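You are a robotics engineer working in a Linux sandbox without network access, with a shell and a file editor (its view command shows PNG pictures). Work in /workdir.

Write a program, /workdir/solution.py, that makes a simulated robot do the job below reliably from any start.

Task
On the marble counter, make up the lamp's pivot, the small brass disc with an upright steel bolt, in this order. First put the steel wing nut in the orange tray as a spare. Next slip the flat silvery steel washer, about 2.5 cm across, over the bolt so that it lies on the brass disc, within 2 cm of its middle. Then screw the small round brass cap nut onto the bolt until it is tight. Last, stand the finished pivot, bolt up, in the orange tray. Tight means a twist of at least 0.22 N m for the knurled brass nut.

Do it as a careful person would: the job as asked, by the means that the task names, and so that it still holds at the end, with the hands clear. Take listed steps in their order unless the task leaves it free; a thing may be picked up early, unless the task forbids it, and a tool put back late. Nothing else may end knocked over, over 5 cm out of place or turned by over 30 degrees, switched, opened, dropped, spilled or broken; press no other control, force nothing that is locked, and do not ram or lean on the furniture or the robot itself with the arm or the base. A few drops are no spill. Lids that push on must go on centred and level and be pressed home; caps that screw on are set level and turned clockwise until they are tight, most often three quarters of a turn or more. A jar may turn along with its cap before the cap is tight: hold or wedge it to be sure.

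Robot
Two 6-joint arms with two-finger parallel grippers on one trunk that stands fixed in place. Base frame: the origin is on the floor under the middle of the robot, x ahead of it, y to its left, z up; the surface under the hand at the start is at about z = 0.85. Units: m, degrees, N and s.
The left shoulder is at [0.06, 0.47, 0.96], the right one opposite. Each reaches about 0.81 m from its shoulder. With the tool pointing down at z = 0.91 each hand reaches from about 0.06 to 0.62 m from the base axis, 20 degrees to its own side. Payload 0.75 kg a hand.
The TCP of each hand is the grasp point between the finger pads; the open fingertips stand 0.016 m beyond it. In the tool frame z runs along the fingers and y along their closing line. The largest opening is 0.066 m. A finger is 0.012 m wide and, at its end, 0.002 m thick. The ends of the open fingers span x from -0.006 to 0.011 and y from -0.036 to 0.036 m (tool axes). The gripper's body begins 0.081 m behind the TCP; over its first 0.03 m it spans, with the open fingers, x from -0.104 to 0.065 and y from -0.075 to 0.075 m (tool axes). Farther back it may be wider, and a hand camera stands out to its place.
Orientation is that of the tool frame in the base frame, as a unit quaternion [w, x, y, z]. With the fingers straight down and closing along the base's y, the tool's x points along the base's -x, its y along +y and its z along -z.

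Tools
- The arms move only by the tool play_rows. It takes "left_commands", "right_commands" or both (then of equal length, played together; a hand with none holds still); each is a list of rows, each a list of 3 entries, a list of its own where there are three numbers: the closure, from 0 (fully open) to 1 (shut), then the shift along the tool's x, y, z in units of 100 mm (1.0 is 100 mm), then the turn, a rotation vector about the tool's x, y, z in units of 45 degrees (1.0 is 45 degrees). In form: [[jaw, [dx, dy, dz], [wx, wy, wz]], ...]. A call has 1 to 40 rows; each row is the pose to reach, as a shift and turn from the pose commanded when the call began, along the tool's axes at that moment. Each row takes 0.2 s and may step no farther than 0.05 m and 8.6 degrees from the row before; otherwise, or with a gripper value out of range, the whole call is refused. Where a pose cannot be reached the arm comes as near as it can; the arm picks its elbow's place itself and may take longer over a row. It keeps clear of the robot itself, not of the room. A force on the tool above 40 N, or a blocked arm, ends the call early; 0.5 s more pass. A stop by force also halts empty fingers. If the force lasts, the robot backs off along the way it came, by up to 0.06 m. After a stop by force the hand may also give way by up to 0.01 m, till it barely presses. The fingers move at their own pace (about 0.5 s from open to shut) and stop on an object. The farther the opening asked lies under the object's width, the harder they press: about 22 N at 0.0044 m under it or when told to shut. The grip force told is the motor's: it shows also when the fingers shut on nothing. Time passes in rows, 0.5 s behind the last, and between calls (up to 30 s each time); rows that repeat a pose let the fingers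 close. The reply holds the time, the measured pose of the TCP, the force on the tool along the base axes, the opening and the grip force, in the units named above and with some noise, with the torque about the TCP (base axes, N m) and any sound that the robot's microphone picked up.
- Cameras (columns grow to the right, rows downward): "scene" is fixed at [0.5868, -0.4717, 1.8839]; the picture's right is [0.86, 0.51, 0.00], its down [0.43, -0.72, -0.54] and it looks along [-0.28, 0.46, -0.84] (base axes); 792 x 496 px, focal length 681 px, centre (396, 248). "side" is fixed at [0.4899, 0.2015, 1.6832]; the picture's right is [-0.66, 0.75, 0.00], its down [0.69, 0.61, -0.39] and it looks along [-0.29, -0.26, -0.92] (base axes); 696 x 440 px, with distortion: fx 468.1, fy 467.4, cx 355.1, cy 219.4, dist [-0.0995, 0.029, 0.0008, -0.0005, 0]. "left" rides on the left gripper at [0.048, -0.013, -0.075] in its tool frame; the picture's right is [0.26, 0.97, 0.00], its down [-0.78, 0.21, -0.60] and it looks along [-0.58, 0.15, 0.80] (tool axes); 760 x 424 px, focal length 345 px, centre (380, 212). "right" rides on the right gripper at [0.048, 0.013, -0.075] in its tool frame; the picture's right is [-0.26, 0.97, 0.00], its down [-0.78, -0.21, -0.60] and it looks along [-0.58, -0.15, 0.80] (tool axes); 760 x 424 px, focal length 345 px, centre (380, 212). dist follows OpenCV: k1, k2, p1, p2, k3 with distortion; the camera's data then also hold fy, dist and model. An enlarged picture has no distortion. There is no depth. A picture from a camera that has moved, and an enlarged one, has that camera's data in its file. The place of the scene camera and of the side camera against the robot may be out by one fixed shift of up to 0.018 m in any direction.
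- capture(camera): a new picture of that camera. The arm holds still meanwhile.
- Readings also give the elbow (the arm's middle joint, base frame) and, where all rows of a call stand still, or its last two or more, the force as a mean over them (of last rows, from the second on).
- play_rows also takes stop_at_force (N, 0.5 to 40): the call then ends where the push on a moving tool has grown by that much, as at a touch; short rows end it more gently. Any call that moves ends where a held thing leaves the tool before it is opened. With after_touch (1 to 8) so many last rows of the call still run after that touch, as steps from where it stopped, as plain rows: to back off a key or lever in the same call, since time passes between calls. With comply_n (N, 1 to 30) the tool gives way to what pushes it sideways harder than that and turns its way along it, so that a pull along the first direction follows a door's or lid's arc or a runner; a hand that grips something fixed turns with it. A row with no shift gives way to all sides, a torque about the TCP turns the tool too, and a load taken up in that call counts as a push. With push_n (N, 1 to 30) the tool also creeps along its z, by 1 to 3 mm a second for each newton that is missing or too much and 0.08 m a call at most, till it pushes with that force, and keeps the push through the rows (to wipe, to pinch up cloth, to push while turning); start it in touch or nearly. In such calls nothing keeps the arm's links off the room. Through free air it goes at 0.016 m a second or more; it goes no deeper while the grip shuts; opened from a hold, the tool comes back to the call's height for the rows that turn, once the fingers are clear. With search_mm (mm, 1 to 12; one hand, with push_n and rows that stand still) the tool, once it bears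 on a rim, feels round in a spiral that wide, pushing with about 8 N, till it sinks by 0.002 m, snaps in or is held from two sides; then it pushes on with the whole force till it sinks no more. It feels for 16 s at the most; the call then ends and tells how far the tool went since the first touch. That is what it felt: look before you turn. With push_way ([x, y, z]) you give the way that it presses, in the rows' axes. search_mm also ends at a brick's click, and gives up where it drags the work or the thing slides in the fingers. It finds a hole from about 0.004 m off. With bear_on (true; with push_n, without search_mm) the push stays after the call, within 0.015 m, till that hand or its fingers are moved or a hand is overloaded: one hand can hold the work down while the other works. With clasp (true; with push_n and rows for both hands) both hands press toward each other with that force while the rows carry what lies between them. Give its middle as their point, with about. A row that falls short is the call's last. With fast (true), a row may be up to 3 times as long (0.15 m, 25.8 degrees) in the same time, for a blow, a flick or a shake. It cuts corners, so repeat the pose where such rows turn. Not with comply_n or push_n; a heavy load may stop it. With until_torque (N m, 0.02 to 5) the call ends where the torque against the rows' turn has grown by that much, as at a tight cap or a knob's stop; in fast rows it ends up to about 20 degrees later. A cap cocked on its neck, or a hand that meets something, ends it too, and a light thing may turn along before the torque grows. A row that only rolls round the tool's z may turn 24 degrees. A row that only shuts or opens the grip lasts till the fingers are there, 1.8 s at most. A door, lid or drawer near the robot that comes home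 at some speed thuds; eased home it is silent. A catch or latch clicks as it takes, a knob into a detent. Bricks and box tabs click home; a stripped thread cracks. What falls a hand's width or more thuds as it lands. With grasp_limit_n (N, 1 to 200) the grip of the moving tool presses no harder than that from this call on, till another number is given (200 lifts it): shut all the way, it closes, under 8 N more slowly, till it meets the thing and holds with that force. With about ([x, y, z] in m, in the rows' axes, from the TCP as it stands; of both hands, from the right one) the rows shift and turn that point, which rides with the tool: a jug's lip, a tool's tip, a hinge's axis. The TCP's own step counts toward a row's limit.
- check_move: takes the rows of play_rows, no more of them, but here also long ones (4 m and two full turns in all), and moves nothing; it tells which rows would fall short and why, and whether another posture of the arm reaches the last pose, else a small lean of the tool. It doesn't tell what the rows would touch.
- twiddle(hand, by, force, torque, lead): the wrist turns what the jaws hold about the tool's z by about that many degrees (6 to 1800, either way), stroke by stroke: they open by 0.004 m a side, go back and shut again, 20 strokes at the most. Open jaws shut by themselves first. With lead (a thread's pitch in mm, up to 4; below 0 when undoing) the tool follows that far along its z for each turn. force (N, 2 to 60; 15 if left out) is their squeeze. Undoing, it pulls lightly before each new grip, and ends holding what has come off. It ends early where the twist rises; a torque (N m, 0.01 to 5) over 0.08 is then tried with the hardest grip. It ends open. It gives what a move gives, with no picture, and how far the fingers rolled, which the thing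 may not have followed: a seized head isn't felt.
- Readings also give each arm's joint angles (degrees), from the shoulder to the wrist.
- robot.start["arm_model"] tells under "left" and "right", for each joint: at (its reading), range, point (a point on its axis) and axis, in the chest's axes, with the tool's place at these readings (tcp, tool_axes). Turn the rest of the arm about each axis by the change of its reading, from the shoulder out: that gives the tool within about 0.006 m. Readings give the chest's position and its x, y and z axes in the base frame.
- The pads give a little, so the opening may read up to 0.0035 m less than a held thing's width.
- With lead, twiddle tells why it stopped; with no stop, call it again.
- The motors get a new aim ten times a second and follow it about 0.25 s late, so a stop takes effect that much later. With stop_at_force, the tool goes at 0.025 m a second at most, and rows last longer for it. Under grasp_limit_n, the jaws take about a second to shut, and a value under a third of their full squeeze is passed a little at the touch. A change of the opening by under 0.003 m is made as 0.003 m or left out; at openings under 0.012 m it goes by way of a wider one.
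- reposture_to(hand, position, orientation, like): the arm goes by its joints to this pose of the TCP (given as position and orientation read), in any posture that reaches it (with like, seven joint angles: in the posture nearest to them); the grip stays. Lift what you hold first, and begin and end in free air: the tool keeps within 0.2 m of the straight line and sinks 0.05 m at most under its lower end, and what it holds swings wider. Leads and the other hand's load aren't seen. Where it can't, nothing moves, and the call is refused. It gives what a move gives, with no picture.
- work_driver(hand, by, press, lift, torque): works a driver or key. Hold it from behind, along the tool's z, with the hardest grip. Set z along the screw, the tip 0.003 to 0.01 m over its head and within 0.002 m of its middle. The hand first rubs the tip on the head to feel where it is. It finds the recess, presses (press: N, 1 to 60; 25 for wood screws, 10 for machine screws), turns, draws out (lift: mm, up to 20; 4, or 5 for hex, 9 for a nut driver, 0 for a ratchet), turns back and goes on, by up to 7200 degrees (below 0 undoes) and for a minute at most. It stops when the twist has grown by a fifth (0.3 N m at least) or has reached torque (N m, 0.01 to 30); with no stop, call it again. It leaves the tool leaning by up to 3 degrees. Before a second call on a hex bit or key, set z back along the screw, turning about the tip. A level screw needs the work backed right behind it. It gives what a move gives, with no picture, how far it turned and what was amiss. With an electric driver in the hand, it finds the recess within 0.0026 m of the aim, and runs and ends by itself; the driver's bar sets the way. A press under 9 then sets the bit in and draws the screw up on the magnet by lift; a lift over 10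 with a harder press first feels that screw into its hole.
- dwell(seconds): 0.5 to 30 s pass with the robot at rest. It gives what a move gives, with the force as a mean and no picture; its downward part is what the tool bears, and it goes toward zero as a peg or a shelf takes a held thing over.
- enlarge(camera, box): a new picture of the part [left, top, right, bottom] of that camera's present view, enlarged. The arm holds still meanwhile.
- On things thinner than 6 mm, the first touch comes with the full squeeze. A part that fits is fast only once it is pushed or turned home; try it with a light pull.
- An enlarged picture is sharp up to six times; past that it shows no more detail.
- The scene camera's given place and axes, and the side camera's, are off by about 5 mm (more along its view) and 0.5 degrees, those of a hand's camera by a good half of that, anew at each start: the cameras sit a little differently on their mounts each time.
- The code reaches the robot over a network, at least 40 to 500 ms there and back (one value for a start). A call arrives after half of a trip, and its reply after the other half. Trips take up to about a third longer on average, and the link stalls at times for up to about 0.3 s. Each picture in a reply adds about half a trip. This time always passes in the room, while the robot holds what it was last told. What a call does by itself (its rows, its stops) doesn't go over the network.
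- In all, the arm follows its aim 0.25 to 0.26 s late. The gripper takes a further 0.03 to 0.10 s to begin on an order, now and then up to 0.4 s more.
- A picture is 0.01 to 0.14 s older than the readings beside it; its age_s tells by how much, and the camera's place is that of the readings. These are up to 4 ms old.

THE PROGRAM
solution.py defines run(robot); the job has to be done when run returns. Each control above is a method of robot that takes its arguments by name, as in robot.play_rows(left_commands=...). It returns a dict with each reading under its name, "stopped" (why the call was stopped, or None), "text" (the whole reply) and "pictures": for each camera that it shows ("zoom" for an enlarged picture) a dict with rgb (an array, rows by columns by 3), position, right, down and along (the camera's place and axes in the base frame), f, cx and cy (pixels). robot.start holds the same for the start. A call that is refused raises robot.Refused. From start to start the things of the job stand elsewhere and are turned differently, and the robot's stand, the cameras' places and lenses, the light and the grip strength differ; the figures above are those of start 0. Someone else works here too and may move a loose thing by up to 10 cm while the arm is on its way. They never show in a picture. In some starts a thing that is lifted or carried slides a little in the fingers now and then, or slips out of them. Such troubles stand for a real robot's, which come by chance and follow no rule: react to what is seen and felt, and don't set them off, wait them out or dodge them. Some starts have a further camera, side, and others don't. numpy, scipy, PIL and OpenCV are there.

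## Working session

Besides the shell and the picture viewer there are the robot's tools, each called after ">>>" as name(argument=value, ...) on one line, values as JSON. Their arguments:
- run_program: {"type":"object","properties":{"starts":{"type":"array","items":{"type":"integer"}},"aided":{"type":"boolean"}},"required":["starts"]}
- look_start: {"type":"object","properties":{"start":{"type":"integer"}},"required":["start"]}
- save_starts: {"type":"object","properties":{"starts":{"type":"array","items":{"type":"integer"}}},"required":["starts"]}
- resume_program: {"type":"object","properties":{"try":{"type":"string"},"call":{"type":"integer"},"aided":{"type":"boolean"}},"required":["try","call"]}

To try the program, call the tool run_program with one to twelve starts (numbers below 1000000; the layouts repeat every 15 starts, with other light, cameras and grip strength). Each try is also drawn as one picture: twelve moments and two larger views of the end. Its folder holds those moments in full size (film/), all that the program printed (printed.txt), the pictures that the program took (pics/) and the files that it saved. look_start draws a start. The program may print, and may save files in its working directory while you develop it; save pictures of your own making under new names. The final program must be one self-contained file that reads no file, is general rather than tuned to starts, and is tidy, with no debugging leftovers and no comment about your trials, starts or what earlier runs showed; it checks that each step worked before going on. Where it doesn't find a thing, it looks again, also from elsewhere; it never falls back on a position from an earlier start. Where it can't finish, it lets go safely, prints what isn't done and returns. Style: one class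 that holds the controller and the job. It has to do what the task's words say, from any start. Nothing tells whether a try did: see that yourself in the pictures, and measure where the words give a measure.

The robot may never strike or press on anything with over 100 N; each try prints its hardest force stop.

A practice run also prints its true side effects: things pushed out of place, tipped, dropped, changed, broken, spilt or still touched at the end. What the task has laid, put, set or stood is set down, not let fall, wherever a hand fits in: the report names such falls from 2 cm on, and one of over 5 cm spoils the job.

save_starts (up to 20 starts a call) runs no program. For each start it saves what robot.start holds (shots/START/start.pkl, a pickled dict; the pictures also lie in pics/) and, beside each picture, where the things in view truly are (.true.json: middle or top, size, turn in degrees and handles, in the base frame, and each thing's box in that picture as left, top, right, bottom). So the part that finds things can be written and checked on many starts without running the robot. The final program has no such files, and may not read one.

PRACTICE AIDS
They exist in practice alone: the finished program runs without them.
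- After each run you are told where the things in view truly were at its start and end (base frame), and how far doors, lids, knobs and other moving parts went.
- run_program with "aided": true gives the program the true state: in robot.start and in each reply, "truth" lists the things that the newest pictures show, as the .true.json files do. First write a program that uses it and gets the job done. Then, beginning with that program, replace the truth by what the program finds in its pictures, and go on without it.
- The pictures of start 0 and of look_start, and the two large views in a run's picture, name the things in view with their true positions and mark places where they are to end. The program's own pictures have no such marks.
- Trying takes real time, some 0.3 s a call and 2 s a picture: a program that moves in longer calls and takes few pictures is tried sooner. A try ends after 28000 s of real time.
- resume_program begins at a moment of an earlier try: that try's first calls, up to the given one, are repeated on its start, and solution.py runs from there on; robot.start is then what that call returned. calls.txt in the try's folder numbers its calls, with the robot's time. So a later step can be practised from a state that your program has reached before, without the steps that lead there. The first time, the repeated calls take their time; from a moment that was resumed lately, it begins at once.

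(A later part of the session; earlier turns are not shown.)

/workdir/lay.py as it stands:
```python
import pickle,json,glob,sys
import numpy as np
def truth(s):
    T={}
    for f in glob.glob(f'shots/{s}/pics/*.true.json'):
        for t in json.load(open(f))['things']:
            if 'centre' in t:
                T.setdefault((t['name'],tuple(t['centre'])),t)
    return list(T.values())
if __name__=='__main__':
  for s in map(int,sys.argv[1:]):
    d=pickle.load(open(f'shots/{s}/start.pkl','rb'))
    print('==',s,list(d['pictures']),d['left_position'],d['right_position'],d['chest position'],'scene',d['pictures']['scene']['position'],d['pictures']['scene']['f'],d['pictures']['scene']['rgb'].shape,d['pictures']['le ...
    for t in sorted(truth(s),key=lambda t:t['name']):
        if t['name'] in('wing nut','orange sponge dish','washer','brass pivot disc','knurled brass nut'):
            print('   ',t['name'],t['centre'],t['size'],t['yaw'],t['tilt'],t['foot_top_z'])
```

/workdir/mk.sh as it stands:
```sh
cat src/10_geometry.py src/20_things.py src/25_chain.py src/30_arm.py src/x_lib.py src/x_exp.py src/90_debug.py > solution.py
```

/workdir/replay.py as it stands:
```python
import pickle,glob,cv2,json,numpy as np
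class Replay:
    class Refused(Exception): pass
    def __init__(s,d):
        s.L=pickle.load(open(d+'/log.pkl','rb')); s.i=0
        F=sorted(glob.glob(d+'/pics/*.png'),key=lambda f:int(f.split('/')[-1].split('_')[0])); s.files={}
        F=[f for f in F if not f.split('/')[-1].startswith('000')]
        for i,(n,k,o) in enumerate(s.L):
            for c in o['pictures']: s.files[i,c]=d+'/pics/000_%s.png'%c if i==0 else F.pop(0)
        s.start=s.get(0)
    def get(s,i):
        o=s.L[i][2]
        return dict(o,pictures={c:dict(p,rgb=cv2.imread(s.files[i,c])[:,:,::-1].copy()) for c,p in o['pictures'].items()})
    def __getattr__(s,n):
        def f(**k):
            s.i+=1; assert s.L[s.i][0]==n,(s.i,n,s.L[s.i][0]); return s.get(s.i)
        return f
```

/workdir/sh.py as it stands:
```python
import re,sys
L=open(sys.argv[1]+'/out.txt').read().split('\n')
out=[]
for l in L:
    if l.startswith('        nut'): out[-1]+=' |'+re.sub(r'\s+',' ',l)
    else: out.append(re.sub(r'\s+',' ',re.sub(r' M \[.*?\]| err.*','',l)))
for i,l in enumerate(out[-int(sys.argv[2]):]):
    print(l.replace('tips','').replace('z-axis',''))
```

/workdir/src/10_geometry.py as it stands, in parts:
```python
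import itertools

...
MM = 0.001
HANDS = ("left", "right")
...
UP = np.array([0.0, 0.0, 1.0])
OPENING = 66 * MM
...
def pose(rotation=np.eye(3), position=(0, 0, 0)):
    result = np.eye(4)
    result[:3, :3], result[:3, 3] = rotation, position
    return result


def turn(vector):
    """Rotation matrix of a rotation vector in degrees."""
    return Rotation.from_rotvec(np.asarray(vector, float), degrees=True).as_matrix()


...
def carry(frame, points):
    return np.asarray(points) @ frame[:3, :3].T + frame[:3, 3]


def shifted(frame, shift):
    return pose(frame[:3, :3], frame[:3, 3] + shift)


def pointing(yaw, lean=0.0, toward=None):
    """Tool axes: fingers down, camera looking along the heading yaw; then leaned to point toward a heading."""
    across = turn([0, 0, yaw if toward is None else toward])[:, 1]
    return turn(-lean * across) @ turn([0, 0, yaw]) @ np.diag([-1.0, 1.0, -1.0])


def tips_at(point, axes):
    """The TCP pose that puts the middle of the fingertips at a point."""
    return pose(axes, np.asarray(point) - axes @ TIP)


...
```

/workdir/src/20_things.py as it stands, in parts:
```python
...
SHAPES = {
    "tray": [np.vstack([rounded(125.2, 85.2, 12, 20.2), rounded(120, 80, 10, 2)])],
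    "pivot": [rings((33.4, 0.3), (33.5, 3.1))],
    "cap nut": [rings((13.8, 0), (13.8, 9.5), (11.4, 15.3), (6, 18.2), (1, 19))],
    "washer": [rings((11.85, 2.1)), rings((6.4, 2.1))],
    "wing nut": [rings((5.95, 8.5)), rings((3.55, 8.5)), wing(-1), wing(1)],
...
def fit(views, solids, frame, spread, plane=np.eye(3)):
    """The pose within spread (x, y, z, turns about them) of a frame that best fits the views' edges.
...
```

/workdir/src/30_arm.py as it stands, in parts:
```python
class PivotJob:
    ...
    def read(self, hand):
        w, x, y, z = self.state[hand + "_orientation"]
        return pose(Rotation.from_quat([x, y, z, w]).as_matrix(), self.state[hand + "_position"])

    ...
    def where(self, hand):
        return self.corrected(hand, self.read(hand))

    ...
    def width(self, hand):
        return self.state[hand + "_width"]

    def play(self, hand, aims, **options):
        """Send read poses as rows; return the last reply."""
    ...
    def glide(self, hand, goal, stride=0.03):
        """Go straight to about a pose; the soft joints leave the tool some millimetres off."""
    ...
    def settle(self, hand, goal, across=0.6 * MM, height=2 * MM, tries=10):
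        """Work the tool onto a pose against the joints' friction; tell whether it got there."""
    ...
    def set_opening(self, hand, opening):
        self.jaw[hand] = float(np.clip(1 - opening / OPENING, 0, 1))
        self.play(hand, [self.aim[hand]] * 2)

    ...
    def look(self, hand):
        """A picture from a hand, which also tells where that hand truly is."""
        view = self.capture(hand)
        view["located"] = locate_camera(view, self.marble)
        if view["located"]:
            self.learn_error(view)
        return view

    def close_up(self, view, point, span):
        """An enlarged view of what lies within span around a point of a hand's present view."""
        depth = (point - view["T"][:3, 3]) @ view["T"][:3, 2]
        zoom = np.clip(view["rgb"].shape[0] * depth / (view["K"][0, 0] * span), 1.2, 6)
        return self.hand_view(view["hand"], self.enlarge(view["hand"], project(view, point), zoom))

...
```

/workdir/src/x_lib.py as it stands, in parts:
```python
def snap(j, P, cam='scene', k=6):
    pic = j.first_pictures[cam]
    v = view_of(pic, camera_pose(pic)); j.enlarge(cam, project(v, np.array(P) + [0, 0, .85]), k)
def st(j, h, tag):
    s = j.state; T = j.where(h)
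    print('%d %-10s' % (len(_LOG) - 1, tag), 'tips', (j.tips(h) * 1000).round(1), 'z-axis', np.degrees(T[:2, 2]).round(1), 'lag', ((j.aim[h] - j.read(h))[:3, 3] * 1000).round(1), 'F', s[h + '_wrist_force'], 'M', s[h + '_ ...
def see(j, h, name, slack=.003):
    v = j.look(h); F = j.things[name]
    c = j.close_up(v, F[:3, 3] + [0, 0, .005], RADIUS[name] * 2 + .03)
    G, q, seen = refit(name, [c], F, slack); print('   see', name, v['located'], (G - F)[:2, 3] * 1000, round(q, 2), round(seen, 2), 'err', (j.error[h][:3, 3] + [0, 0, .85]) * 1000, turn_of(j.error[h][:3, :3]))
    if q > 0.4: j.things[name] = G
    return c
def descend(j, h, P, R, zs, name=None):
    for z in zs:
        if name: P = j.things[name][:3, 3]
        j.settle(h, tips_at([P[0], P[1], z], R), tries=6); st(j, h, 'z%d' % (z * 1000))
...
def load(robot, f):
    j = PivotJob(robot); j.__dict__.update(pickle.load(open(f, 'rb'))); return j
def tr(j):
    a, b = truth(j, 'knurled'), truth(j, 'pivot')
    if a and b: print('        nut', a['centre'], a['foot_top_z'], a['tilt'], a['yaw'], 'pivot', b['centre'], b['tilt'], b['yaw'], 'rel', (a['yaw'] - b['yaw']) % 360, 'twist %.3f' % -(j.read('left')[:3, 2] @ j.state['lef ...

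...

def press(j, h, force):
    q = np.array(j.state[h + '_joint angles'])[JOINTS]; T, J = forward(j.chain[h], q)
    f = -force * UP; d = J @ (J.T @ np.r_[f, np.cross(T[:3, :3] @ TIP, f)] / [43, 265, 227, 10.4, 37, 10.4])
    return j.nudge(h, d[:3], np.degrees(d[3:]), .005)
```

```bash
cd /workdir && python3 sh.py runs/013_start3 42
```

```text
 see pivot True [-0.65 0.86] 0.68 0.88
10 z56  [397. 195.7 54.8]  [-0.4 0.2] lag [ -2.9 1.6 -13. ] F [-7.2, 5.9, -2.7] w 0.0451 0.0 j6 39.0
 see pivot True [-0.83 0.04] 0.72 0.98
16 z40  [397.7 194.6 40.1]  [ 0.2 -0.2] lag [ -4.8 3.3 -19.1] F [3.3, -0.5, 6.0] w 0.0451 0.0 j6 39.8
17 closed  [397.4 194.8 39.4]  [ 0.1 -0.2] lag [ -4.5 3.1 -18.4] F [1.8, -2.0, 6.1] w 0.0244 25.3 j6 39.8 | nut [0.399, 0.192, 0.909] [0.899, 0.918] 0 102.0 pivot [0.399, 0.192, 0.88] 0 47.0 rel 55.0 twist -0.017
18 push  [397.5 195. 38.9]  [0.3 0.1] lag [-10.2 12.5 -39.8] F [7.0, -9.5, 26.9] w 0.0244 24.9 j6 39.7 | nut [0.399, 0.193, 0.908] [0.899, 0.918] 0 102.0 pivot [0.399, 0.193, 0.88] 0 47.0 rel 55.0 twist 0.074
 [19 play_rows] stopped in row 3 (left hand): the force on the tool passed its limit at 40 N (the readings are from after the stop); the commanded pose is now the measured one
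19 turn  [396.1 197.5 29.7]  [-0.5 1.3] lag [0. 0. 0.] F [9.5, -6.2, 1.4] w 0.0226 25.0 j6 34.7 | nut [0.399, 0.195, 0.909] [0.899, 0.918] 0 99.0 pivot [0.399, 0.195, 0.88] 0 44.0 rel 55.0 twist -0.114
20 push  [396.3 197.4 29.6]  [-0.4 1.3] lag [-1.6 2.2 -5.2] F [7.7, -5.9, 1.9] w 0.0226 25.4 j6 35.2 | nut [0.399, 0.195, 0.909] [0.899, 0.918] 0 99.0 pivot [0.399, 0.195, 0.88] 0 44.0 rel 55.0 twist 0.012
21 turn  [396.2 198.3 29.5]  [-0.4 1.3] lag [-1.4 1.3 -5.1] F [7.9, -6.7, 3.5] w 0.0226 25.5 j6 19.8 | nut [0.399, 0.196, 0.909] [0.899, 0.918] 0 84.0 pivot [0.399, 0.196, 0.88] 0 29.0 rel 55.0 twist 0.081
22 push  [396.2 198.4 29.3]  [-0.3 1.4] lag [ -3. 3.3 -10.2] F [8.8, -6.3, 9.2] w 0.0226 25.2 j6 19.7 | nut [0.399, 0.196, 0.908] [0.899, 0.918] 0 84.0 pivot [0.399, 0.196, 0.88] 0 28.0 rel 56.0 twist 0.099
23 turn  [396.5 199.1 29.1]  [-0.2 1.5] lag [-3.3 2.7 -9.9] F [3.4, -3.0, 4.4] w 0.0222 24.9 j6 4.2 | nut [0.399, 0.197, 0.909] [0.899, 0.918] 0 68.0 pivot [0.399, 0.197, 0.88] 0 13.0 rel 55.0 twist 0.129
24 push  [396.5 199.2 28.9]  [-0.2 1.5] lag [ -4.5 4.2 -13.9] F [8.4, -7.2, 10.3] w 0.0222 25.0 j6 3.6 | nut [0.399, 0.197, 0.908] [0.899, 0.918] 0 68.0 pivot [0.399, 0.197, 0.88] 0 12.0 rel 56.0 twist 0.064
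25 turn  [396.3 200.5 28.7]  [-0.3 1.5] lag [ -4.3 2.9 -13.7] F [2.4, -1.8, 8.7] w 0.0222 25.3 j6 -12.0 | nut [0.399, 0.198, 0.909] [0.899, 0.918] 0 53.0 pivot [0.399, 0.198, 0.88] 0 -2.0 rel 55.0 twist 0.161
 see pivot True [ 6.83 -5.33] 0.73 1.0
37 z56  [403.8 189.6 56.6]  [-0.1 -0.1] lag [ 1.4 0.3 -9.4] F [-13.5, 9.5, -3.2] w 0.0451 0.0 j6 39.2
 see pivot True [1.04 0.12] 0.77 1.0
46 z28  [404.2 190.9 25.3]  [-0.3 0.2] lag [-2. -0.1 -6.2] F [6.5, -4.8, 2.0] w 0.0451 0.1 j6 38.9
47 closed  [403.6 190.4 25.2]  [-0.3 0.3] lag [-1.4 0.4 -6.1] F [4.7, -4.3, 0.8] w 0.0215 25.1 j6 39.1 | nut [0.406, 0.189, 0.909] [0.899, 0.918] 0 52.0 pivot [0.406, 0.189, 0.88] 0 -3.0 rel 55.0 twist 0.023
48 push  [403.4 190.8 24.7]  [-0.1 0.7] lag [ -4.7 5.9 -18.9] F [1.2, -2.0, 11.0] w 0.0215 25.2 j6 39.2 | nut [0.406, 0.189, 0.909] [0.899, 0.918] 0 52.0 pivot [0.406, 0.189, 0.88] 0 -3.0 rel 55.0 twist 0.061
49 turn  [401.6 193.7 19.7]  [-0.9 1.4] lag [ -2.9 3.7 -13.9] F [4.0, -4.9, 8.2] w 0.0192 25.3 j6 23.2 | nut [0.406, 0.191, 0.909] [0.899, 0.918] 0 43.0 pivot [0.406, 0.191, 0.88] 0 -13.0 rel 56.0 twist 0.027
50 push  [400.7 194.2 18.7]  [-1.1 1.4] lag [ -3.2 5. -17.1] F [3.0, -3.2, 8.3] w 0.0189 24.9 j6 22.6 | nut [0.406, 0.191, 0.909] [0.899, 0.918] 0 42.0 pivot [0.406, 0.191, 0.88] 0 -13.0 rel 55.0 twist 0.033
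51 turn  [401.2 196.2 16.4]  [-1. 1.9] lag [ -3.4 3.4 -14.8] F [0.4, 0.0, 6.6] w 0.0178 25.3 j6 7.4 | nut [0.406, 0.192, 0.909] [0.899, 0.918] 0 28.0 pivot [0.406, 0.192, 0.88] 0 -27.0 rel 55.0 twist 0.062
52 push  [400.9 196.7 14.7]  [-1.2 2.1] lag [ -4.3 4.7 -17.3] F [2.8, -2.7, 9.7] w 0.0174 24.7 j6 7.1 | nut [0.406, 0.192, 0.909] [0.899, 0.918] 0 28.0 pivot [0.406, 0.192, 0.88] 0 -27.0 rel 55.0 twist 0.114
53 turn  [400.6 198. 12. ]  [-1.5 2.4] lag [ -3.7 3.7 -14.6] F [0.4, -0.9, 7.1] w 0.0163 25.0 j6 -8.6 | nut [0.406, 0.193, 0.909] [0.899, 0.918] 0 13.0 pivot [0.406, 0.193, 0.88] 0 -42.0 rel 55.0 twist 0.102
54 push  [399.9 198.5 9.9]  [-1.6 2.4] lag [ -4.3 4.8 -16.7] F [4.0, -3.5, 9.8] w 0.0155 25.0 j6 -8.8 | nut [0.405, 0.193, 0.909] [0.899, 0.918] 0 12.0 pivot [0.405, 0.193, 0.88] 0 -43.0 rel 55.0 twist 0.088
55 turn  [400. 201.6 7.7]  [-1.7 3.1] lag [ -4.1 2. -14.4] F [-7.3, 5.3, 4.3] w 0.0141 25.2 j6 -24.1 | nut [0.405, 0.195, 0.909] [0.899, 0.918] 0 3.0 pivot [0.405, 0.195, 0.88] 0 -52.0 rel 55.0 twist 0.156
56 push  [400.3 201.6 7.6]  [-1.7 3.1] lag [ -5.6 3.5 -18.5] F [-1.6, 1.3, 13.3] w 0.0141 24.9 j6 -24.4 | nut [0.405, 0.195, 0.908] [0.899, 0.918] 0 2.0 pivot [0.405, 0.195, 0.88] 0 -53.0 rel 55.0 twist 0.091
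57 turn  [402.7 205. 7.6]  [-1.7 3.5] lag [ -7.5 0.2 -18.4] F [4.9, 0.0, 14.3] w 0.0141 24.7 j6 -39.8 | nut [0.407, 0.198, 0.909] [0.899, 0.918] 0 -12.0 pivot [0.407, 0.198, 0.88] 0 -67.0 rel 55.0 twist 0.307
real time 134
```

```bash
cd /workdir && cat > src/25_chain.py <<'E'

# ---------------------------------------------------------------- room and reach
# A bulk is a list of boxes in mm: the spans along x, y and z, and a radius added round the sides.

BULKS = {
    "tray": [(-62, 62, 36, 42, 0, 22, 0), (-62, 62, -42, -36, 0, 22, 0),
             (56, 62, -42, 42, 0, 22, 0), (-62, -56, -42, 42, 0, 22, 0)],
    "pivot": [(0, 0, 0, 0, 0, 5, 33.5), (0, 0, 0, 0, 0, 60, 6)],
    "cap nut": [(0, 0, 0, 0, 0, 19, 14)],
    "washer": [(0, 0, 0, 0, 0, 3, 12)],
    "wing nut": [(0, 0, 0, 0, 0, 9, 7), (-17, 17, 0, 0, 3, 19, 2)],
}


def hand_bulk(hand, opening):
    """The rail, body, wrist, the two cameras with their stalks, and the fingers, in the tool frame."""
    camera = -13 if hand == "left" else 13
    boxes = [(-20, 20, -75, 75, -98, -74), (-38, 30, -18, 18, -135, -80), (-30, 30, -30, 30, -220, -135),
             (-104, -63, -22, 22, -112, -90), (-112, -38, -22, 22, -137, -105),
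             (20, 65, camera - 9, camera + 9, -89, -66)]
    for z in range(16, -74, -10):
        thick, wide = min(4 + 0.44 * (16 - z), 26), min(7 + 0.33 * (16 - z), 28)
        boxes += [(2 - wide, 2 + wide, y, y + thick, z - 10, z) for y in (opening / 2 / MM, -opening / 2 / MM - thick)]
    return [box + (0,) for box in boxes]


@functools.lru_cache(maxsize=None)
def hand_points(hand, opening):
    return MM * np.vstack([list(itertools.product(*(np.linspace(low, high, int(high - low) // 14 + 2)
                                                    for low, high in np.reshape(box[:6], (3, 2)))))
                           for box in hand_bulk(hand, opening)])


def room(points, bulk, frame):
    """The least distance from points to a bulk that stands at a frame."""
    boxes = np.array(bulk) * MM
    local = carry(np.linalg.inv(frame), points)[:, None]
    beyond = np.maximum(np.maximum(boxes[:, 0:6:2] - local, local - boxes[:, 1:6:2]), 0)
    return np.hypot(np.maximum(np.hypot(beyond[..., 0], beyond[..., 1]) - boxes[:, 6], 0), beyond[..., 2]).min()


def unit(vector):
    return vector / (np.linalg.norm(vector) + 1e-12)


def arccos(cosine):
    return np.degrees(np.arccos(np.clip(cosine, -1, 1)))


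def heading(vector):
    return np.degrees(np.arctan2(vector[1], vector[0]))


def arm_of(start, hand):
    """The shoulder's place and the lengths of the upper arm, the forearm and the hand."""
    model = start["arm_model"][hand]
    joints = np.array([model["point"][1], model["point"][3], model["point"][5], model["tcp"]])
    return joints[0] + start["chest position"], np.linalg.norm(np.diff(joints, axis=0), axis=1)


def posture(arm, tool):
    """How an arm stands for a read tool pose: its angles, and its joints as point, axis and stiffness."""
    shoulder, (upper, lower, hand) = arm
    wrist = tool[:3, 3] - hand * tool[:3, 2]
    span = np.linalg.norm(wrist - shoulder)
    across = unit(np.cross(UP, wrist - shoulder))
    rise = arccos((upper ** 2 + span ** 2 - lower ** 2) / (2 * upper * span))
    elbow = shoulder + upper * turn(-rise * across) @ unit(wrist - shoulder)
    forearm = unit(wrist - elbow)
    hinge = unit(np.cross(forearm, tool[:3, 2]))
    return {"lift": 90 - arccos((elbow - shoulder)[2] / upper),
            "bend": arccos((span ** 2 - upper ** 2 - lower ** 2) / (2 * upper * lower)),
            "swivel": arccos(hinge @ across),
            "flex": arccos(forearm @ tool[:3, 2]),
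            "roll": heading([hinge @ tool[:3, 1], -hinge @ tool[:3, 0]]),
            "joints": [(shoulder, across, 265), (elbow, across, 227), (wrist, forearm, 10.4), (wrist, hinge, 37)]}
E
sed -i 's/^import itertools/import functools\nimport itertools/' src/10_geometry.py
cat > an13.py <<'E'
from replay import *
exec(open('src/10_geometry.py').read()+open('src/25_chain.py').read())
np.set_printoptions(precision=1,suppress=True,linewidth=200)
L=pickle.load(open('runs/007_start3/log.pkl','rb'))
for i in (0,5,60,150):
  for h in HANDS:
    o=L[i][2]
    if h+'_orientation' not in o: o=L[i+1][2]
    if h+'_orientation' not in o: continue
    w,x,y,z=o[h+'_orientation']; p=posture(arm_of(L[0][2],h),pose(Rotation.from_quat([x,y,z,w]).as_matrix(),o[h+'_position'])); p.pop('joints'); print({k:round(v,1) for k,v in p.items()},o[h+'_joint angles'])
for tau in (35,40,45,50):
    R=pointing(0,tau); H=pose(R,np.array([-.017,0,.004])-R@[.0077,0,.016]); P=carry(H,hand_points('right',.036)); print('tau',tau,'cam low',P[P[:,0]<-.09][:,2].min()*1000)
    print('     ',np.arange(0,360,15))
    for lean in (-30,-20,0,15,20,25,30,35):
        row=[]
        for yaw in range(0,360,15):
            R=pointing(yaw,lean); N=pose(R,np.array([0,0,.054])-R@[.002,0,.011])
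            row.append(min(room(P,hand_bulk('left',.027),N),room(carry(N,hand_points('left',.027)),hand_bulk('right',.036),H)))
        print('%4d '%lean,' '+' '.join('%3d'%(r*1000) for r in row))
E
python3 an13.py; python3 lay.py
```

```text
{'lift': np.float64(78.0), 'bend': np.float64(65.4), 'swivel': np.float64(0.0), 'flex': np.float64(103.2), 'roll': np.float64(49.2)} [49.2, 0.8, 0.0, 76.5, 0.0, 103.4, 49.1]
{'lift': np.float64(49.3), 'bend': np.float64(36.3), 'swivel': np.float64(0.1), 'flex': np.float64(103.8), 'roll': np.float64(-62.2)} [62.3, 29.4, 0.0, 47.6, 0.0, 103.8, 62.2]
{'lift': np.float64(43.9), 'bend': np.float64(33.0), 'swivel': np.float64(5.5), 'flex': np.float64(106.2), 'roll': np.float64(46.3)} [59.8, 34.8, 0.0, 44.3, 5.5, 106.2, 46.4]
{'lift': np.float64(69.4), 'bend': np.float64(73.9), 'swivel': np.float64(6.1), 'flex': np.float64(91.3), 'roll': np.float64(-50.1)} [50.3, 9.4, 0.0, 85.1, 6.1, 91.4, 50.0]
{'lift': np.float64(55.6), 'bend': np.float64(69.5), 'swivel': np.float64(3.3), 'flex': np.float64(76.8), 'roll': np.float64(-3.1)} [40.0, 23.1, 0.0, 80.8, 3.3, 76.7, -3.2]
{'lift': np.float64(84.6), 'bend': np.float64(88.6), 'swivel': np.float64(1.2), 'flex': np.float64(85.8), 'roll': np.float64(-42.7)} [41.7, -5.8, 0.0, 99.8, 1.2, 85.9, 42.6]
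{'lift': np.float64(57.4), 'bend': np.float64(75.5), 'swivel': np.float64(3.0), 'flex': np.float64(68.5), 'roll': np.float64(11.4)} [40.0, 21.4, 0.0, 86.6, 3.1, 68.6, 11.4]
{'lift': np.float64(85.1), 'bend': np.float64(88.7), 'swivel': np.float64(1.1), 'flex': np.float64(85.7), 'roll': np.float64(-42.7)} [41.7, -6.3, 0.0, 99.8, 1.2, 85.9, 42.6]
tau 35 cam low 38.304537828782394
      [  0  15  30  45  60  75  90 105 120 135 150 165 180 195 210 225 240 255 270 285 300 315 330 345]
 -30     0   0   0   0   0   0   0   0   0   0   0   0   0   0   0   0   0   0   0   0   0   0   0   0
 -20     0   0   0   0   0   0   0   0   0   0   0   0   0   0   0   0   0   0   0   0   0   0   0   0
   0     0   0   0   0   0   0   0   0   0   0   0   0   0   0   0   0   0   0   0   0   0   0   0   0
  15     0   0   0   0   0   0   0   0   0   0   0   0   0   0   0   0   0   0   0   0   0   0   0   0
  20     0   0   0   0   0   0   0   0   0   0   0   0   0   0   0   0   0   0   0   0   0   0   0   0
  25     0   0   0   0   0   0   0   0   0   0   0   0   0   0   0   0   0   0   0   0   0   0   0   0
  30     0   0   0   0   0   0   0   0   0   0   0   0   0   0   0   0   0   0   0   0   0   0   0   0
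  35     0   0   0   0   0   0   0   0   0   0   0   0   0   0   0   0   0   0   0   0   0   0   0   0
tau 40 cam low 29.9839143007175
      [  0  15  30  45  60  75  90 105 120 135 150 165 180 195 210 225 240 255 270 285 300 315 330 345]
 -30     0   0   0   0   0   0   0   0   0   0   0   0   0   0   0   0   0   0   0   0   0   0   0   0
 -20     0   0   0   0   0   0   0   0   0   0   0   0   0   0   0   0   0   0   0   0   0   0   0   0
   0     0   0   0   0   0   0   0   0   0   0   0   0   0   0   0   0   0   0   0   0   0   0   0   0
  15     0   0   0   0   0   0   0   0   0   0   0   0   0   0   0   0   0   0   0   0   0   0   0   0
  20     0   0   0   0   0   0   0   0   0   0   0   0   0   0   0   0   0   0   0   0   0   0   0   0
  25     0   0   0   0   0   0   0   0   0   0   0   0   0   0   0   0   0   0   0   0   0   0   0   0
  30     0   0   0   0   0   0   0   0   0   0   0   0   0   0   0   0   0   0   0   0   0   0   0   0
  35     0   0   0   0   0   0   0   0   0   0   0   0   0   0   0   0   0   0   0   0   0   0   0   0
tau 45 cam low 21.465537495307718
      [  0  15  30  45  60  75  90 105 120 135 150 165 180 195 210 225 240 255 270 285 300 315 330 345]
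 -30     0   2   3   6  10   2   0   0   0   0   0   0   0   0   0   0   0   0   0   0   0   0   0   0
 -20     0   0   0   0   0   0   0   0   0   0   0   0   0   0   0   0   0   0   0   0   0   0   0   0
   0     0   0   0   0   0   0   0   0   0   0   0   0   0   0   0   0   0   0   0   0   0   0   0   0
  15     0   0   0   0   0   0   0   0   0   0   0   0   0   0   0   0   0   0   0   0   0   0   0   0
  20     0   0   0   0   0   0   0   0   0   0   0   0   0   0   0   0   0   0   0   0   0   0   0   0
  25     0   0   0   0   0   0   0   0   0   0   0   0   0   0   0   0   0   0   0   0   0   0   0   0
  30     0   0   0   0   0   0   0   0   0   0   0   0   0   0   0   0   0   0   0   0   0   0   0   0
  35     0   0   0   0   0   0   0   0   1   3   3   5   8   5   3   3   1   0   0   0   0   0   0   0
tau 50 cam low 12.814237403578778
      [  0  15  30  45  60  75  90 105 120 135 150 165 180 195 210 225 240 255 270 285 300 315 330 345]
 -30    11  13  15  16  14   7   0   0   0   0   0   0   0   0   0   0   0   0   0   3   0   3   3   7
 -20     0   0   3   8   4   0   0   0   0   0   0   0   0   0   0   0   0   0   0   0   0   0   0   0
   0     0   0   0   0   0   0   0   0   0   0   0   0   0   0   0   0   0   0   0   0   0   0   0   0
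  15     0   0   0   0   0   0   0   0   0   0   0   0   0   0   0   0   0   0   0   0   0   0   0   0
  20     0   0   0   0   0   0   0   0   0   0   0   0   0   0   0   0   0   0   0   0   0   0   0   0
  25     0   0   0   0   0   0   0   2   3   0   0   0   0   0   0   0   3   2   0   0   0   0   0   0
  30     0   0   0   0   0   0   0   7   8   8   7   7  10   7   7   8   8   7   0   0   0   0   0   0
  35     0   0   0   0   0   0   4  12  13  14  16  17  20  17  16  14  13  12   4   0   0   0   0   0
```

```bash
cd /workdir && cat > an13.py <<'E'
from replay import *
exec(open('src/10_geometry.py').read()+open('src/25_chain.py').read())
np.set_printoptions(precision=1,suppress=True,linewidth=200)
for tau in (25,30,35,40,43):
    R=pointing(180,-tau); H=pose(R,np.array([-.019,0,.004])-R@[-.0021,0,.016]); P=carry(H,hand_points('right',.036)); print('tau',tau,'cam low',P[P[:,0]<-.09][:,2].min()*1000)
    print('     ',np.arange(0,360,15))
    for lean in (-40,-30,-20,-10,0,20,30):
        row=[]
        for yaw in range(0,360,15):
            R=pointing(yaw,lean); N=pose(R,np.array([0,0,.054])-R@[.002,0,.011])
            row.append(min(room(P,hand_bulk('left',.027),N),room(carry(N,hand_points('left',.027)),hand_bulk('right',.036),H)))
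        print('%4d '%lean,' '+' '.join('%3d'%(r*1000) for r in row))
E
python3 an13.py; cat lay.py; python3 - <<'E'
import json,glob,numpy as np
for s in range(15):
    T={}
    for f in glob.glob('shots/%d/pics/*.true.json'%s):
        d=json.load(open(f)); d=d if isinstance(d,list) else d.get('things',d)
        for t in d:
            if 'centre' in t: T.setdefault(t['name'],t)
    o='%2d '%s
    for k in ('wing nut','orange sponge dish','washer','brass pivot disc','knurled brass nut'):
        t=T.get(k)
        o+=' | %s %.2f %5.2f %4d L%.2f R%.2f'%(k[:4],*t['centre'][:2],t.get('yaw',0)%180,np.hypot(t['centre'][0]-.06,t['centre'][1]-.47),np.hypot(t['centre'][0]-.06,t['centre'][1]+.47)) if t else ' | -'
    print(o)
E
```

```text
tau 25 cam low 57.003824554507624
      [  0  15  30  45  60  75  90 105 120 135 150 165 180 195 210 225 240 255 270 285 300 315 330 345]
 -40     4   4   2   0   0   0   0   0   0   0   0   0   0   0   0   0   0   0   0   0   0   0   0   0
 -30     0   0   0   0   0   0   0   0   0   0   0   0   0   0   0   0   0   0   0   0   0   0   0   0
 -20     0   0   0   0   0   0   0   0   0   0   0   0   0   0   0   0   0   0   0   0   0   0   0   0
 -10     0   0   0   0   0   0   0   0   0   0   0   0   0   0   0   0   0   0   0   0   0   0   0   0
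   0     0   0   0   0   0   0   0   0   0   0   0   0   0   0   0   0   0   0   0   0   0   0   0   0
  20     0   0   0   0   0   0   0   0   0   0   0   0   0   0   0   0   0   0   0   0   0   0   0   0
  30     0   0   0   0   0   0   0   0   0   0   0   0   0   0   0   0   0   0   0   0   0   0   0   0
tau 30 cam low 44.848692801150506
      [  0  15  30  45  60  75  90 105 120 135 150 165 180 195 210 225 240 255 270 285 300 315 330 345]
 -40    10   7   6   4   1   0   0   0   0   0   0   0   0   0   0   0   0   0   0   0   0   0   4   7
 -30     5   6   4   2   1   0   0   0   0   0   0   0   0   0   0   0   0   0   0   0   0   0   0   0
 -20     0   1   2   1   0   0   0   0   0   0   0   0   0   0   0   0   0   0   0   0   0   0   0   0
 -10     0   0   0   0   0   0   0   0   0   0   0   0   0   0   0   0   0   0   0   0   0   0   0   0
   0     0   0   0   0   0   0   0   0   0   0   0   0   0   0   0   0   0   0   0   0   0   0   0   0
  20     0   0   0   0   0   0   0   0   0   0   0   0   0   1   2   1   0   0   0   0   0   0   0   0
  30     0   0   0   0   0   0   0   0   0   0   0   0   5   6   4   2   1   0   0   0   0   0   0   0
tau 35 cam low 32.382677830461546
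      [  0  15  30  45  60  75  90 105 120 135 150 165 180 195 210 225 240 255 270 285 300 315 330 345]
 -40    14  10   9   9   7   3   0   0   0   0   0   0   0   0   0   0   0   0   0   0   1   6   9  10
 -30    13  10   9   7   7   3   0   0   0   0   0   0   0   0   0   0   0   0   0   0   0   0   3   8
 -20     5   9   7   6   5   1   0   0   0   0   0   0   0   0   0   0   0   0   0   0   0   0   0   0
 -10     0   0   4   1   0   0   0   0   0   0   0   0   0   0   0   0   0   0   0   0   0   0   0   0
   0     0   0   0   0   0   0   0   0   0   0   0   0   0   0   0   0   0   0   0   0   0   0   0   0
  20     0   0   0   0   0   0   0   0   0   0   0   0   5   9   7   6   5   1   0   0   0   0   0   0
  30     0   0   0   0   0   0   0   0   0   0   3   8  13  10   9   7   7   3   0   0   0   0   0   0
tau 40 cam low 19.700653543553315
      [  0  15  30  45  60  75  90 105 120 135 150 165 180 195 210 225 240 255 270 285 300 315 330 345]
 -40    18  14  12  13  11   8   0   0   0   0   0   0   0   0   0   0   0   0   0   0   5  11  12  14
 -30    17  14  12  12  11   8   1   0   0   0   0   0   0   0   0   0   0   0   0   0   0   3  10  14
 -20    14  14  12  11   8   4   0   0   0   0   0   0   0   0   0   0   0   0   0   0   0   0   1   8
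 -10     4   8   7   1   0   0   0   0   0   0   0   0   0   0   0   0   0   0   0   0   0   0   0   0
   0     0   0   1   0   0   0   0   0   0   0   0   0   0   0   1   0   0   0   0   0   0   0   0   0
  20     0   0   0   0   0   0   0   0   0   0   1   8  14  14  12  11   8   4   0   0   0   0   0   0
  30     0   0   0   0   0   0   0   0   0   3  10  14  17  14  12  12  11   8   1   0   0   0   0   0
tau 43 cam low 12.027859481263462
      [  0  15  30  45  60  75  90 105 120 135 150 165 180 195 210 225 240 255 270 285 300 315 330 345]
 -40    20  16  15  14  13  10   2   0   0   0   0   0   0   0   0   0   0   0   0   0   7  14  15  16
 -30    20  16  14  15  13  10   5   0   0   0   0   0   0   0   0   0   0   0   0   0   0   6  14  16
 -20    19  16  14  14  10   5   0   0   0   0   0   0   0   0   0   0   0   0   0   0   0   0   6  13
 -10     9  13   9   5   2   0   0   0   0   0   0   0   0   0   0   0   0   0   0   0   0   0   0   3
   0     0   3   2   0   0   0   0   0   0   0   0   0   0   3   2   0   0   0   0   0   0   0   0   0
  20     0   0   0   0   0   0   0   0   0   0   6  13  19  16  14  14  10   5   0   0   0   0   0   0
  30     0   0   0   0   0   0   0   0   0   6  14  16  20  16  14  15  13  10   5   0   0   0   0   0
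import pickle,json,glob,sys
import numpy as np
def truth(s):
    T={}
    for f in glob.glob(f'shots/{s}/pics/*.true.json'):
        for t in json.load(open(f))['things']:
            if 'centre' in t:
                T.setdefault((t['name'],tuple(t['centre'])),t)
    return list(T.values())
if __name__=='__main__':
  for s in map(int,sys.argv[1:]):
    d=pickle.load(open(f'shots/{s}/start.pkl','rb'))
    print('==',s,list(d['pictures']),d['left_position'],d['right_position'],d['chest position'],'scene',d['pictures']['scene']['position'],d['pictures']['scene']['f'],d['pictures']['scene']['rgb'].shape,d['pictures']['left']['f'],d['pictures']['left']['rgb'].shape, 'dist' in d['pictures']['left'], 'dist' in d['pictures']['scene'])
    for t in sorted(truth(s),key=lambda t:t['name']):
        if t['name'] in('wing nut','orange sponge dish','washer','brass pivot disc','knurled brass nut'):
            print('   ',t['name'],t['centre'],t['size'],t['yaw'],t['tilt'],t['foot_top_z'])
 0  | wing 0.33  0.11  119 L0.45 R0.64 | oran 0.35 -0.04   51 L0.59 R0.52 | wash 0.43  0.06  166 L0.55 R0.65 | bras 0.45  0.17   18 L0.49 R0.75 | knur 0.38  0.20   90 L0.42 R0.74
 1  | wing 0.37  0.03  112 L0.54 R0.59 | oran 0.34 -0.08   14 L0.62 R0.48 | wash 0.28  0.15   48 L0.39 R0.66 | bras 0.39  0.11  112 L0.49 R0.66 | knur 0.33  0.20   90 L0.38 R0.72
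 2  | wing 0.33 -0.04   91 L0.58 R0.51 | oran 0.46 -0.09   75 L0.69 R0.56 | wash 0.43  0.07  103 L0.54 R0.66 | bras 0.48  0.14  171 L0.53 R0.74 | knur 0.38  0.15   90 L0.45 R0.70
 3  | wing 0.45  0.07   32 L0.56 R0.67 | oran 0.33 -0.06   88 L0.60 R0.49 | wash 0.37  0.04   92 L0.53 R0.60 | bras 0.41  0.17   61 L0.46 R0.73 | knur 0.33  0.20   90 L0.38 R0.72
 4  | wing 0.29  0.19  145 L0.36 R0.70 | oran 0.40  0.02  178 L0.57 R0.59 | wash 0.27  0.12   60 L0.41 R0.62 | bras 0.39  0.14  141 L0.47 R0.70 | knur 0.33  0.25   90 L0.35 R0.77
 5  | wing 0.29  0.01   78 L0.52 R0.53 | oran 0.42 -0.10   98 L0.67 R0.52 | wash 0.44  0.10  129 L0.53 R0.69 | bras 0.42  0.19    2 L0.45 R0.75 | knur 0.33  0.20   90 L0.38 R0.72
 6  | wing 0.30  0.06  167 L0.47 R0.58 | oran 0.41 -0.07   72 L0.65 R0.53 | wash 0.28  0.17  144 L0.38 R0.68 | bras 0.37  0.13   86 L0.46 R0.67 | knur 0.33  0.20   90 L0.38 R0.72
 7  | wing 0.29 -0.00   16 L0.53 R0.52 | oran 0.39  0.05   12 L0.54 R0.62 | wash 0.29  0.20  174 L0.35 R0.71 | bras 0.36  0.17    3 L0.42 R0.70 | knur 0.33  0.25   90 L0.35 R0.77
 8  | wing 0.28 -0.05  108 L0.56 R0.48 | oran 0.38 -0.07    0 L0.63 R0.51 | wash 0.34  0.01  159 L0.54 R0.56 | bras 0.37  0.14   90 L0.46 R0.68 | knur 0.33  0.20   90 L0.38 R0.72
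 9  | wing 0.28 -0.11   11 L0.62 R0.42 | oran 0.42 -0.08   96 L0.66 R0.53 | wash 0.39  0.21  116 L0.41 R0.76 | bras 0.35  0.10  169 L0.47 R0.64 | knur 0.33  0.20   90 L0.38 R0.72
10  | wing 0.47  0.02   17 L0.61 R0.64 | oran 0.36 -0.14   95 L0.68 R0.45 | wash 0.33  0.10   45 L0.46 R0.63 | bras 0.45  0.10  140 L0.54 R0.69 | knur 0.38  0.15   90 L0.45 R0.70
11  | wing 0.27  0.14   47 L0.39 R0.65 | oran 0.36 -0.09    9 L0.64 R0.48 | wash 0.32  0.09   63 L0.46 R0.61 | bras 0.40  0.06    8 L0.53 R0.63 | knur 0.33  0.20   90 L0.38 R0.72
12  | wing 0.34  0.05  123 L0.50 R0.59 | oran 0.41 -0.10    3 L0.67 R0.51 | wash 0.28  0.10   66 L0.44 R0.61 | bras 0.36  0.13  122 L0.46 R0.67 | knur 0.33  0.20   90 L0.38 R0.72
13  | wing 0.27  0.16  109 L0.37 R0.67 | oran 0.38 -0.04   86 L0.60 R0.54 | wash 0.27  0.09   12 L0.43 R0.60 | bras 0.34  0.12  147 L0.45 R0.66 | knur 0.33  0.25   90 L0.35 R0.77
14  | wing 0.28  0.03  155 L0.49 R0.54 | oran 0.38 -0.04   96 L0.60 R0.53 | wash 0.38  0.06    8 L0.53 R0.62 | bras 0.43  0.12   62 L0.52 R0.70 | knur 0.33  0.20   90 L0.38 R0.72
```

```bash
cd /workdir && python3 - <<'E'
import pickle
exec(open('src/10_geometry.py').read()+open('src/25_chain.py').read())
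d=pickle.load(open('st7.pkl','rb')); L=pickle.load(open('runs/007_start3/log.pkl','rb')); d.pop('chain',0); d['arms']={h:arm_of(L[0][2],h) for h in HANDS}; pickle.dump(d,open('st7.pkl','wb'))
s=open('src/x_lib.py').read(); s=s[:s.index('def press(')]; open('src/x_lib.py','w').write(s)
open('src/x_exp.py','w').write('''
def held(j, h, hold, spread):
    v = j.look(h); W = j.where(h) @ hold; c = j.close_up(v, W[:3, 3], .1)
    G, q, s = fit([c], SHAPES['pivot'], W, spread, j.where(h)[:3, :3]); hold = np.linalg.inv(j.where(h)) @ G
    print('held', v['located'], hold[:3, 3] * 1000, round(q, 2), round(s, 2)); return hold
def run(robot):
    j = load(robot, '/workdir/st7.pkl'); h = 'left'; j.jaw[h] = 1 - .045 / OPENING; j.things['pivot'][:2, 3] = [.399, .194]
    C = np.array([.37, .15, .04]); hd = heading(C - j.arms['right'][0]); u = turn([0, 0, hd])[:, 0]
    R = pointing(hd - 90 + 15)
    P = j.things['pivot'][:3, 3]
    j.glide(h, tips_at(P + [0, 0, .095], R))
    see(j, h, 'pivot', .006)
    descend(j, h, None, R, [.056], 'pivot'); see(j, h, 'pivot'); descend(j, h, None, R, [.046], 'pivot')
    j.set_opening(h, 0); st(j, h, 'closed'); tr(j)
    hold = np.linalg.inv(j.where(h)) @ j.things['pivot']; print(hold[:3, 3] * 1000)
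    j.glide(h, shifted(j.where(h), [0, 0, .04])); hold = held(j, h, hold, [.003] * 3); tr(j)
    F = pose(turn(38 * np.cross(UP, u)), C)
    G = F @ np.linalg.inv(hold); j.glide(h, shifted(G, [0, 0, .015])); hold = held(j, h, hold, [.006] * 3); tr(j)
    j.settle(h, G, .002, .003); hold = held(j, h, hold, [.003] * 3); st(j, h, 'leaned'); tr(j); print(j.state['left_joint angles'])
    g = 'right'; RH = pointing(hd, 45)
    def goal(back): return tips_at(carry(j.where(h) @ hold, [0, 0, .002]) - back * RH[:, 2], RH)
    j.glide(g, shifted(goal(.1), [0, 0, .02])); print(j.look(g)['located']); st(j, g, 'far')
    j.glide(g, goal(.055)); print(j.look(g)['located']); st(j, g, 'near'); print(j.state['right_joint angles'])
    for back in (.03, .018, .011, .008):
        j.settle(g, goal(back), .0008, .001, 6); v = j.look(g); st(j, g, 'b%d' % (back * 1000)); W = j.where(h) @ hold
        c = j.close_up(v, W[:3, 3], .07); D, q, s = fit([c], SHAPES['pivot'], W, [.004] * 3); print('  from right', v['located'], RH.T @ (D - W)[:3, 3] * 1000, q, s, 'in tool', carry(np.linalg.inv(j.where(g)), D[:3, 3]) * 1000)
        hold = held(j, h, hold, [.003] * 3)
    snap(j, C, k=4); snap(j, C, 'side', 3)
    j.set_opening(g, 0); st(j, g, 'closed'); tr(j); held(j, h, hold, [.005] * 3); j.look(g)
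    for i in range(9):
        A = j.aim[h]; j.play(h, [A @ pose(turn([0, 0, a])) for a in (2.5, 5)]); st(j, h, 'turn'); tr(j); print('     right w', j.width(g), j.state['right_wrist_torque'])
    held(j, h, hold, [.005] * 3); j.look(g)
    j.set_opening(g, OPENING); j.glide(g, shifted(goal(.1), [0, 0, .02])); hold = held(j, h, hold, [.006] * 3); tr(j)
    j.glide(g, tips_at([0.3, -0.25, 0.18], pointing(0)))
    j.glide(h, tips_at(C + [0, 0, .045], pointing(hd - 90 - 30))); st(j, h, 'upright'); tr(j)
''')
E
sh mk.sh
```

```text
(no output)
```

>>> resume_program(try="010_start3", call=577, aided=true)

```text
start 3: the program ran to its end; ended at 900 s after 102 calls; force stops 0; side effects: pivot/cap is still touched; picture: runs/014_start3/film.png
truly, at the start (base frame, m): wing nut middle [0.447, 0.071, 0.86], turned -148.0 degrees; orange sponge dish middle [0.332, -0.063, 0.861], turned 88.0 degrees; washer middle [0.367, 0.043, 0.851], turned -88.0 degrees; brass pivot disc middle [0.408, 0.17, 0.88], turned -119.0 degrees; orange sponge dish top [0.332, -0.063, 0.853], turned 88.0 degrees; knurled brass nut middle [0.33, 0.2, 0.859], turned -90.0 degrees; plywood offcut middle [0.303, -0.302, 0.856], turned -90.0 degrees; lamp arm middle [0.483, 0.338, 0.882], turned -172.0 degrees; lamp arm middle [0.473, 0.418, 0.882], turned -166.0 degrees; crumpled clear wrapper middle [0.6, 0.083, 0.854]; two-pin lamp plug middle [0.599, 0.257, 0.857], turned -90.0 degrees; wood block middle [0.666, 0.013, 0.861], turned -90.0 degrees; brass hub cover middle [0.652, 0.362, 0.913], turned -172.0 degrees
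truly, at the end (base frame, m): wing nut middle [0.447, 0.071, 0.86], turned -148.0 degrees; orange sponge dish middle [0.332, -0.063, 0.861], turned 88.0 degrees; washer middle [0.387, 0.159, 0.917], turned 34.0 degrees; brass pivot disc middle [0.383, 0.155, 0.94], turned -8.0 degrees; orange sponge dish top [0.332, -0.063, 0.853], turned 88.0 degrees; knurled brass nut middle [0.378, 0.151, 0.968], turned 48.0 degrees; plywood offcut middle [0.303, -0.302, 0.856], turned -90.0 degrees; lamp arm middle [0.483, 0.338, 0.882], turned -172.0 degrees; crumpled clear wrapper middle [0.6, 0.083, 0.854]; two-pin lamp plug middle [0.599, 0.257, 0.857], turned -90.0 degrees; lamp arm middle [0.473, 0.418, 0.882], turned -166.0 degrees; long brown board middle [0.681, 0.25, 0.877], turned -75.0 degrees; wood block middle [0.666, 0.013, 0.861], turned -90.0 degrees; brass hub cover middle [0.652, 0.362, 0.913], turned -172.0 degrees; pale wood strip middle [0.74, 0.185, 0.884], turned -77.0 degrees
```

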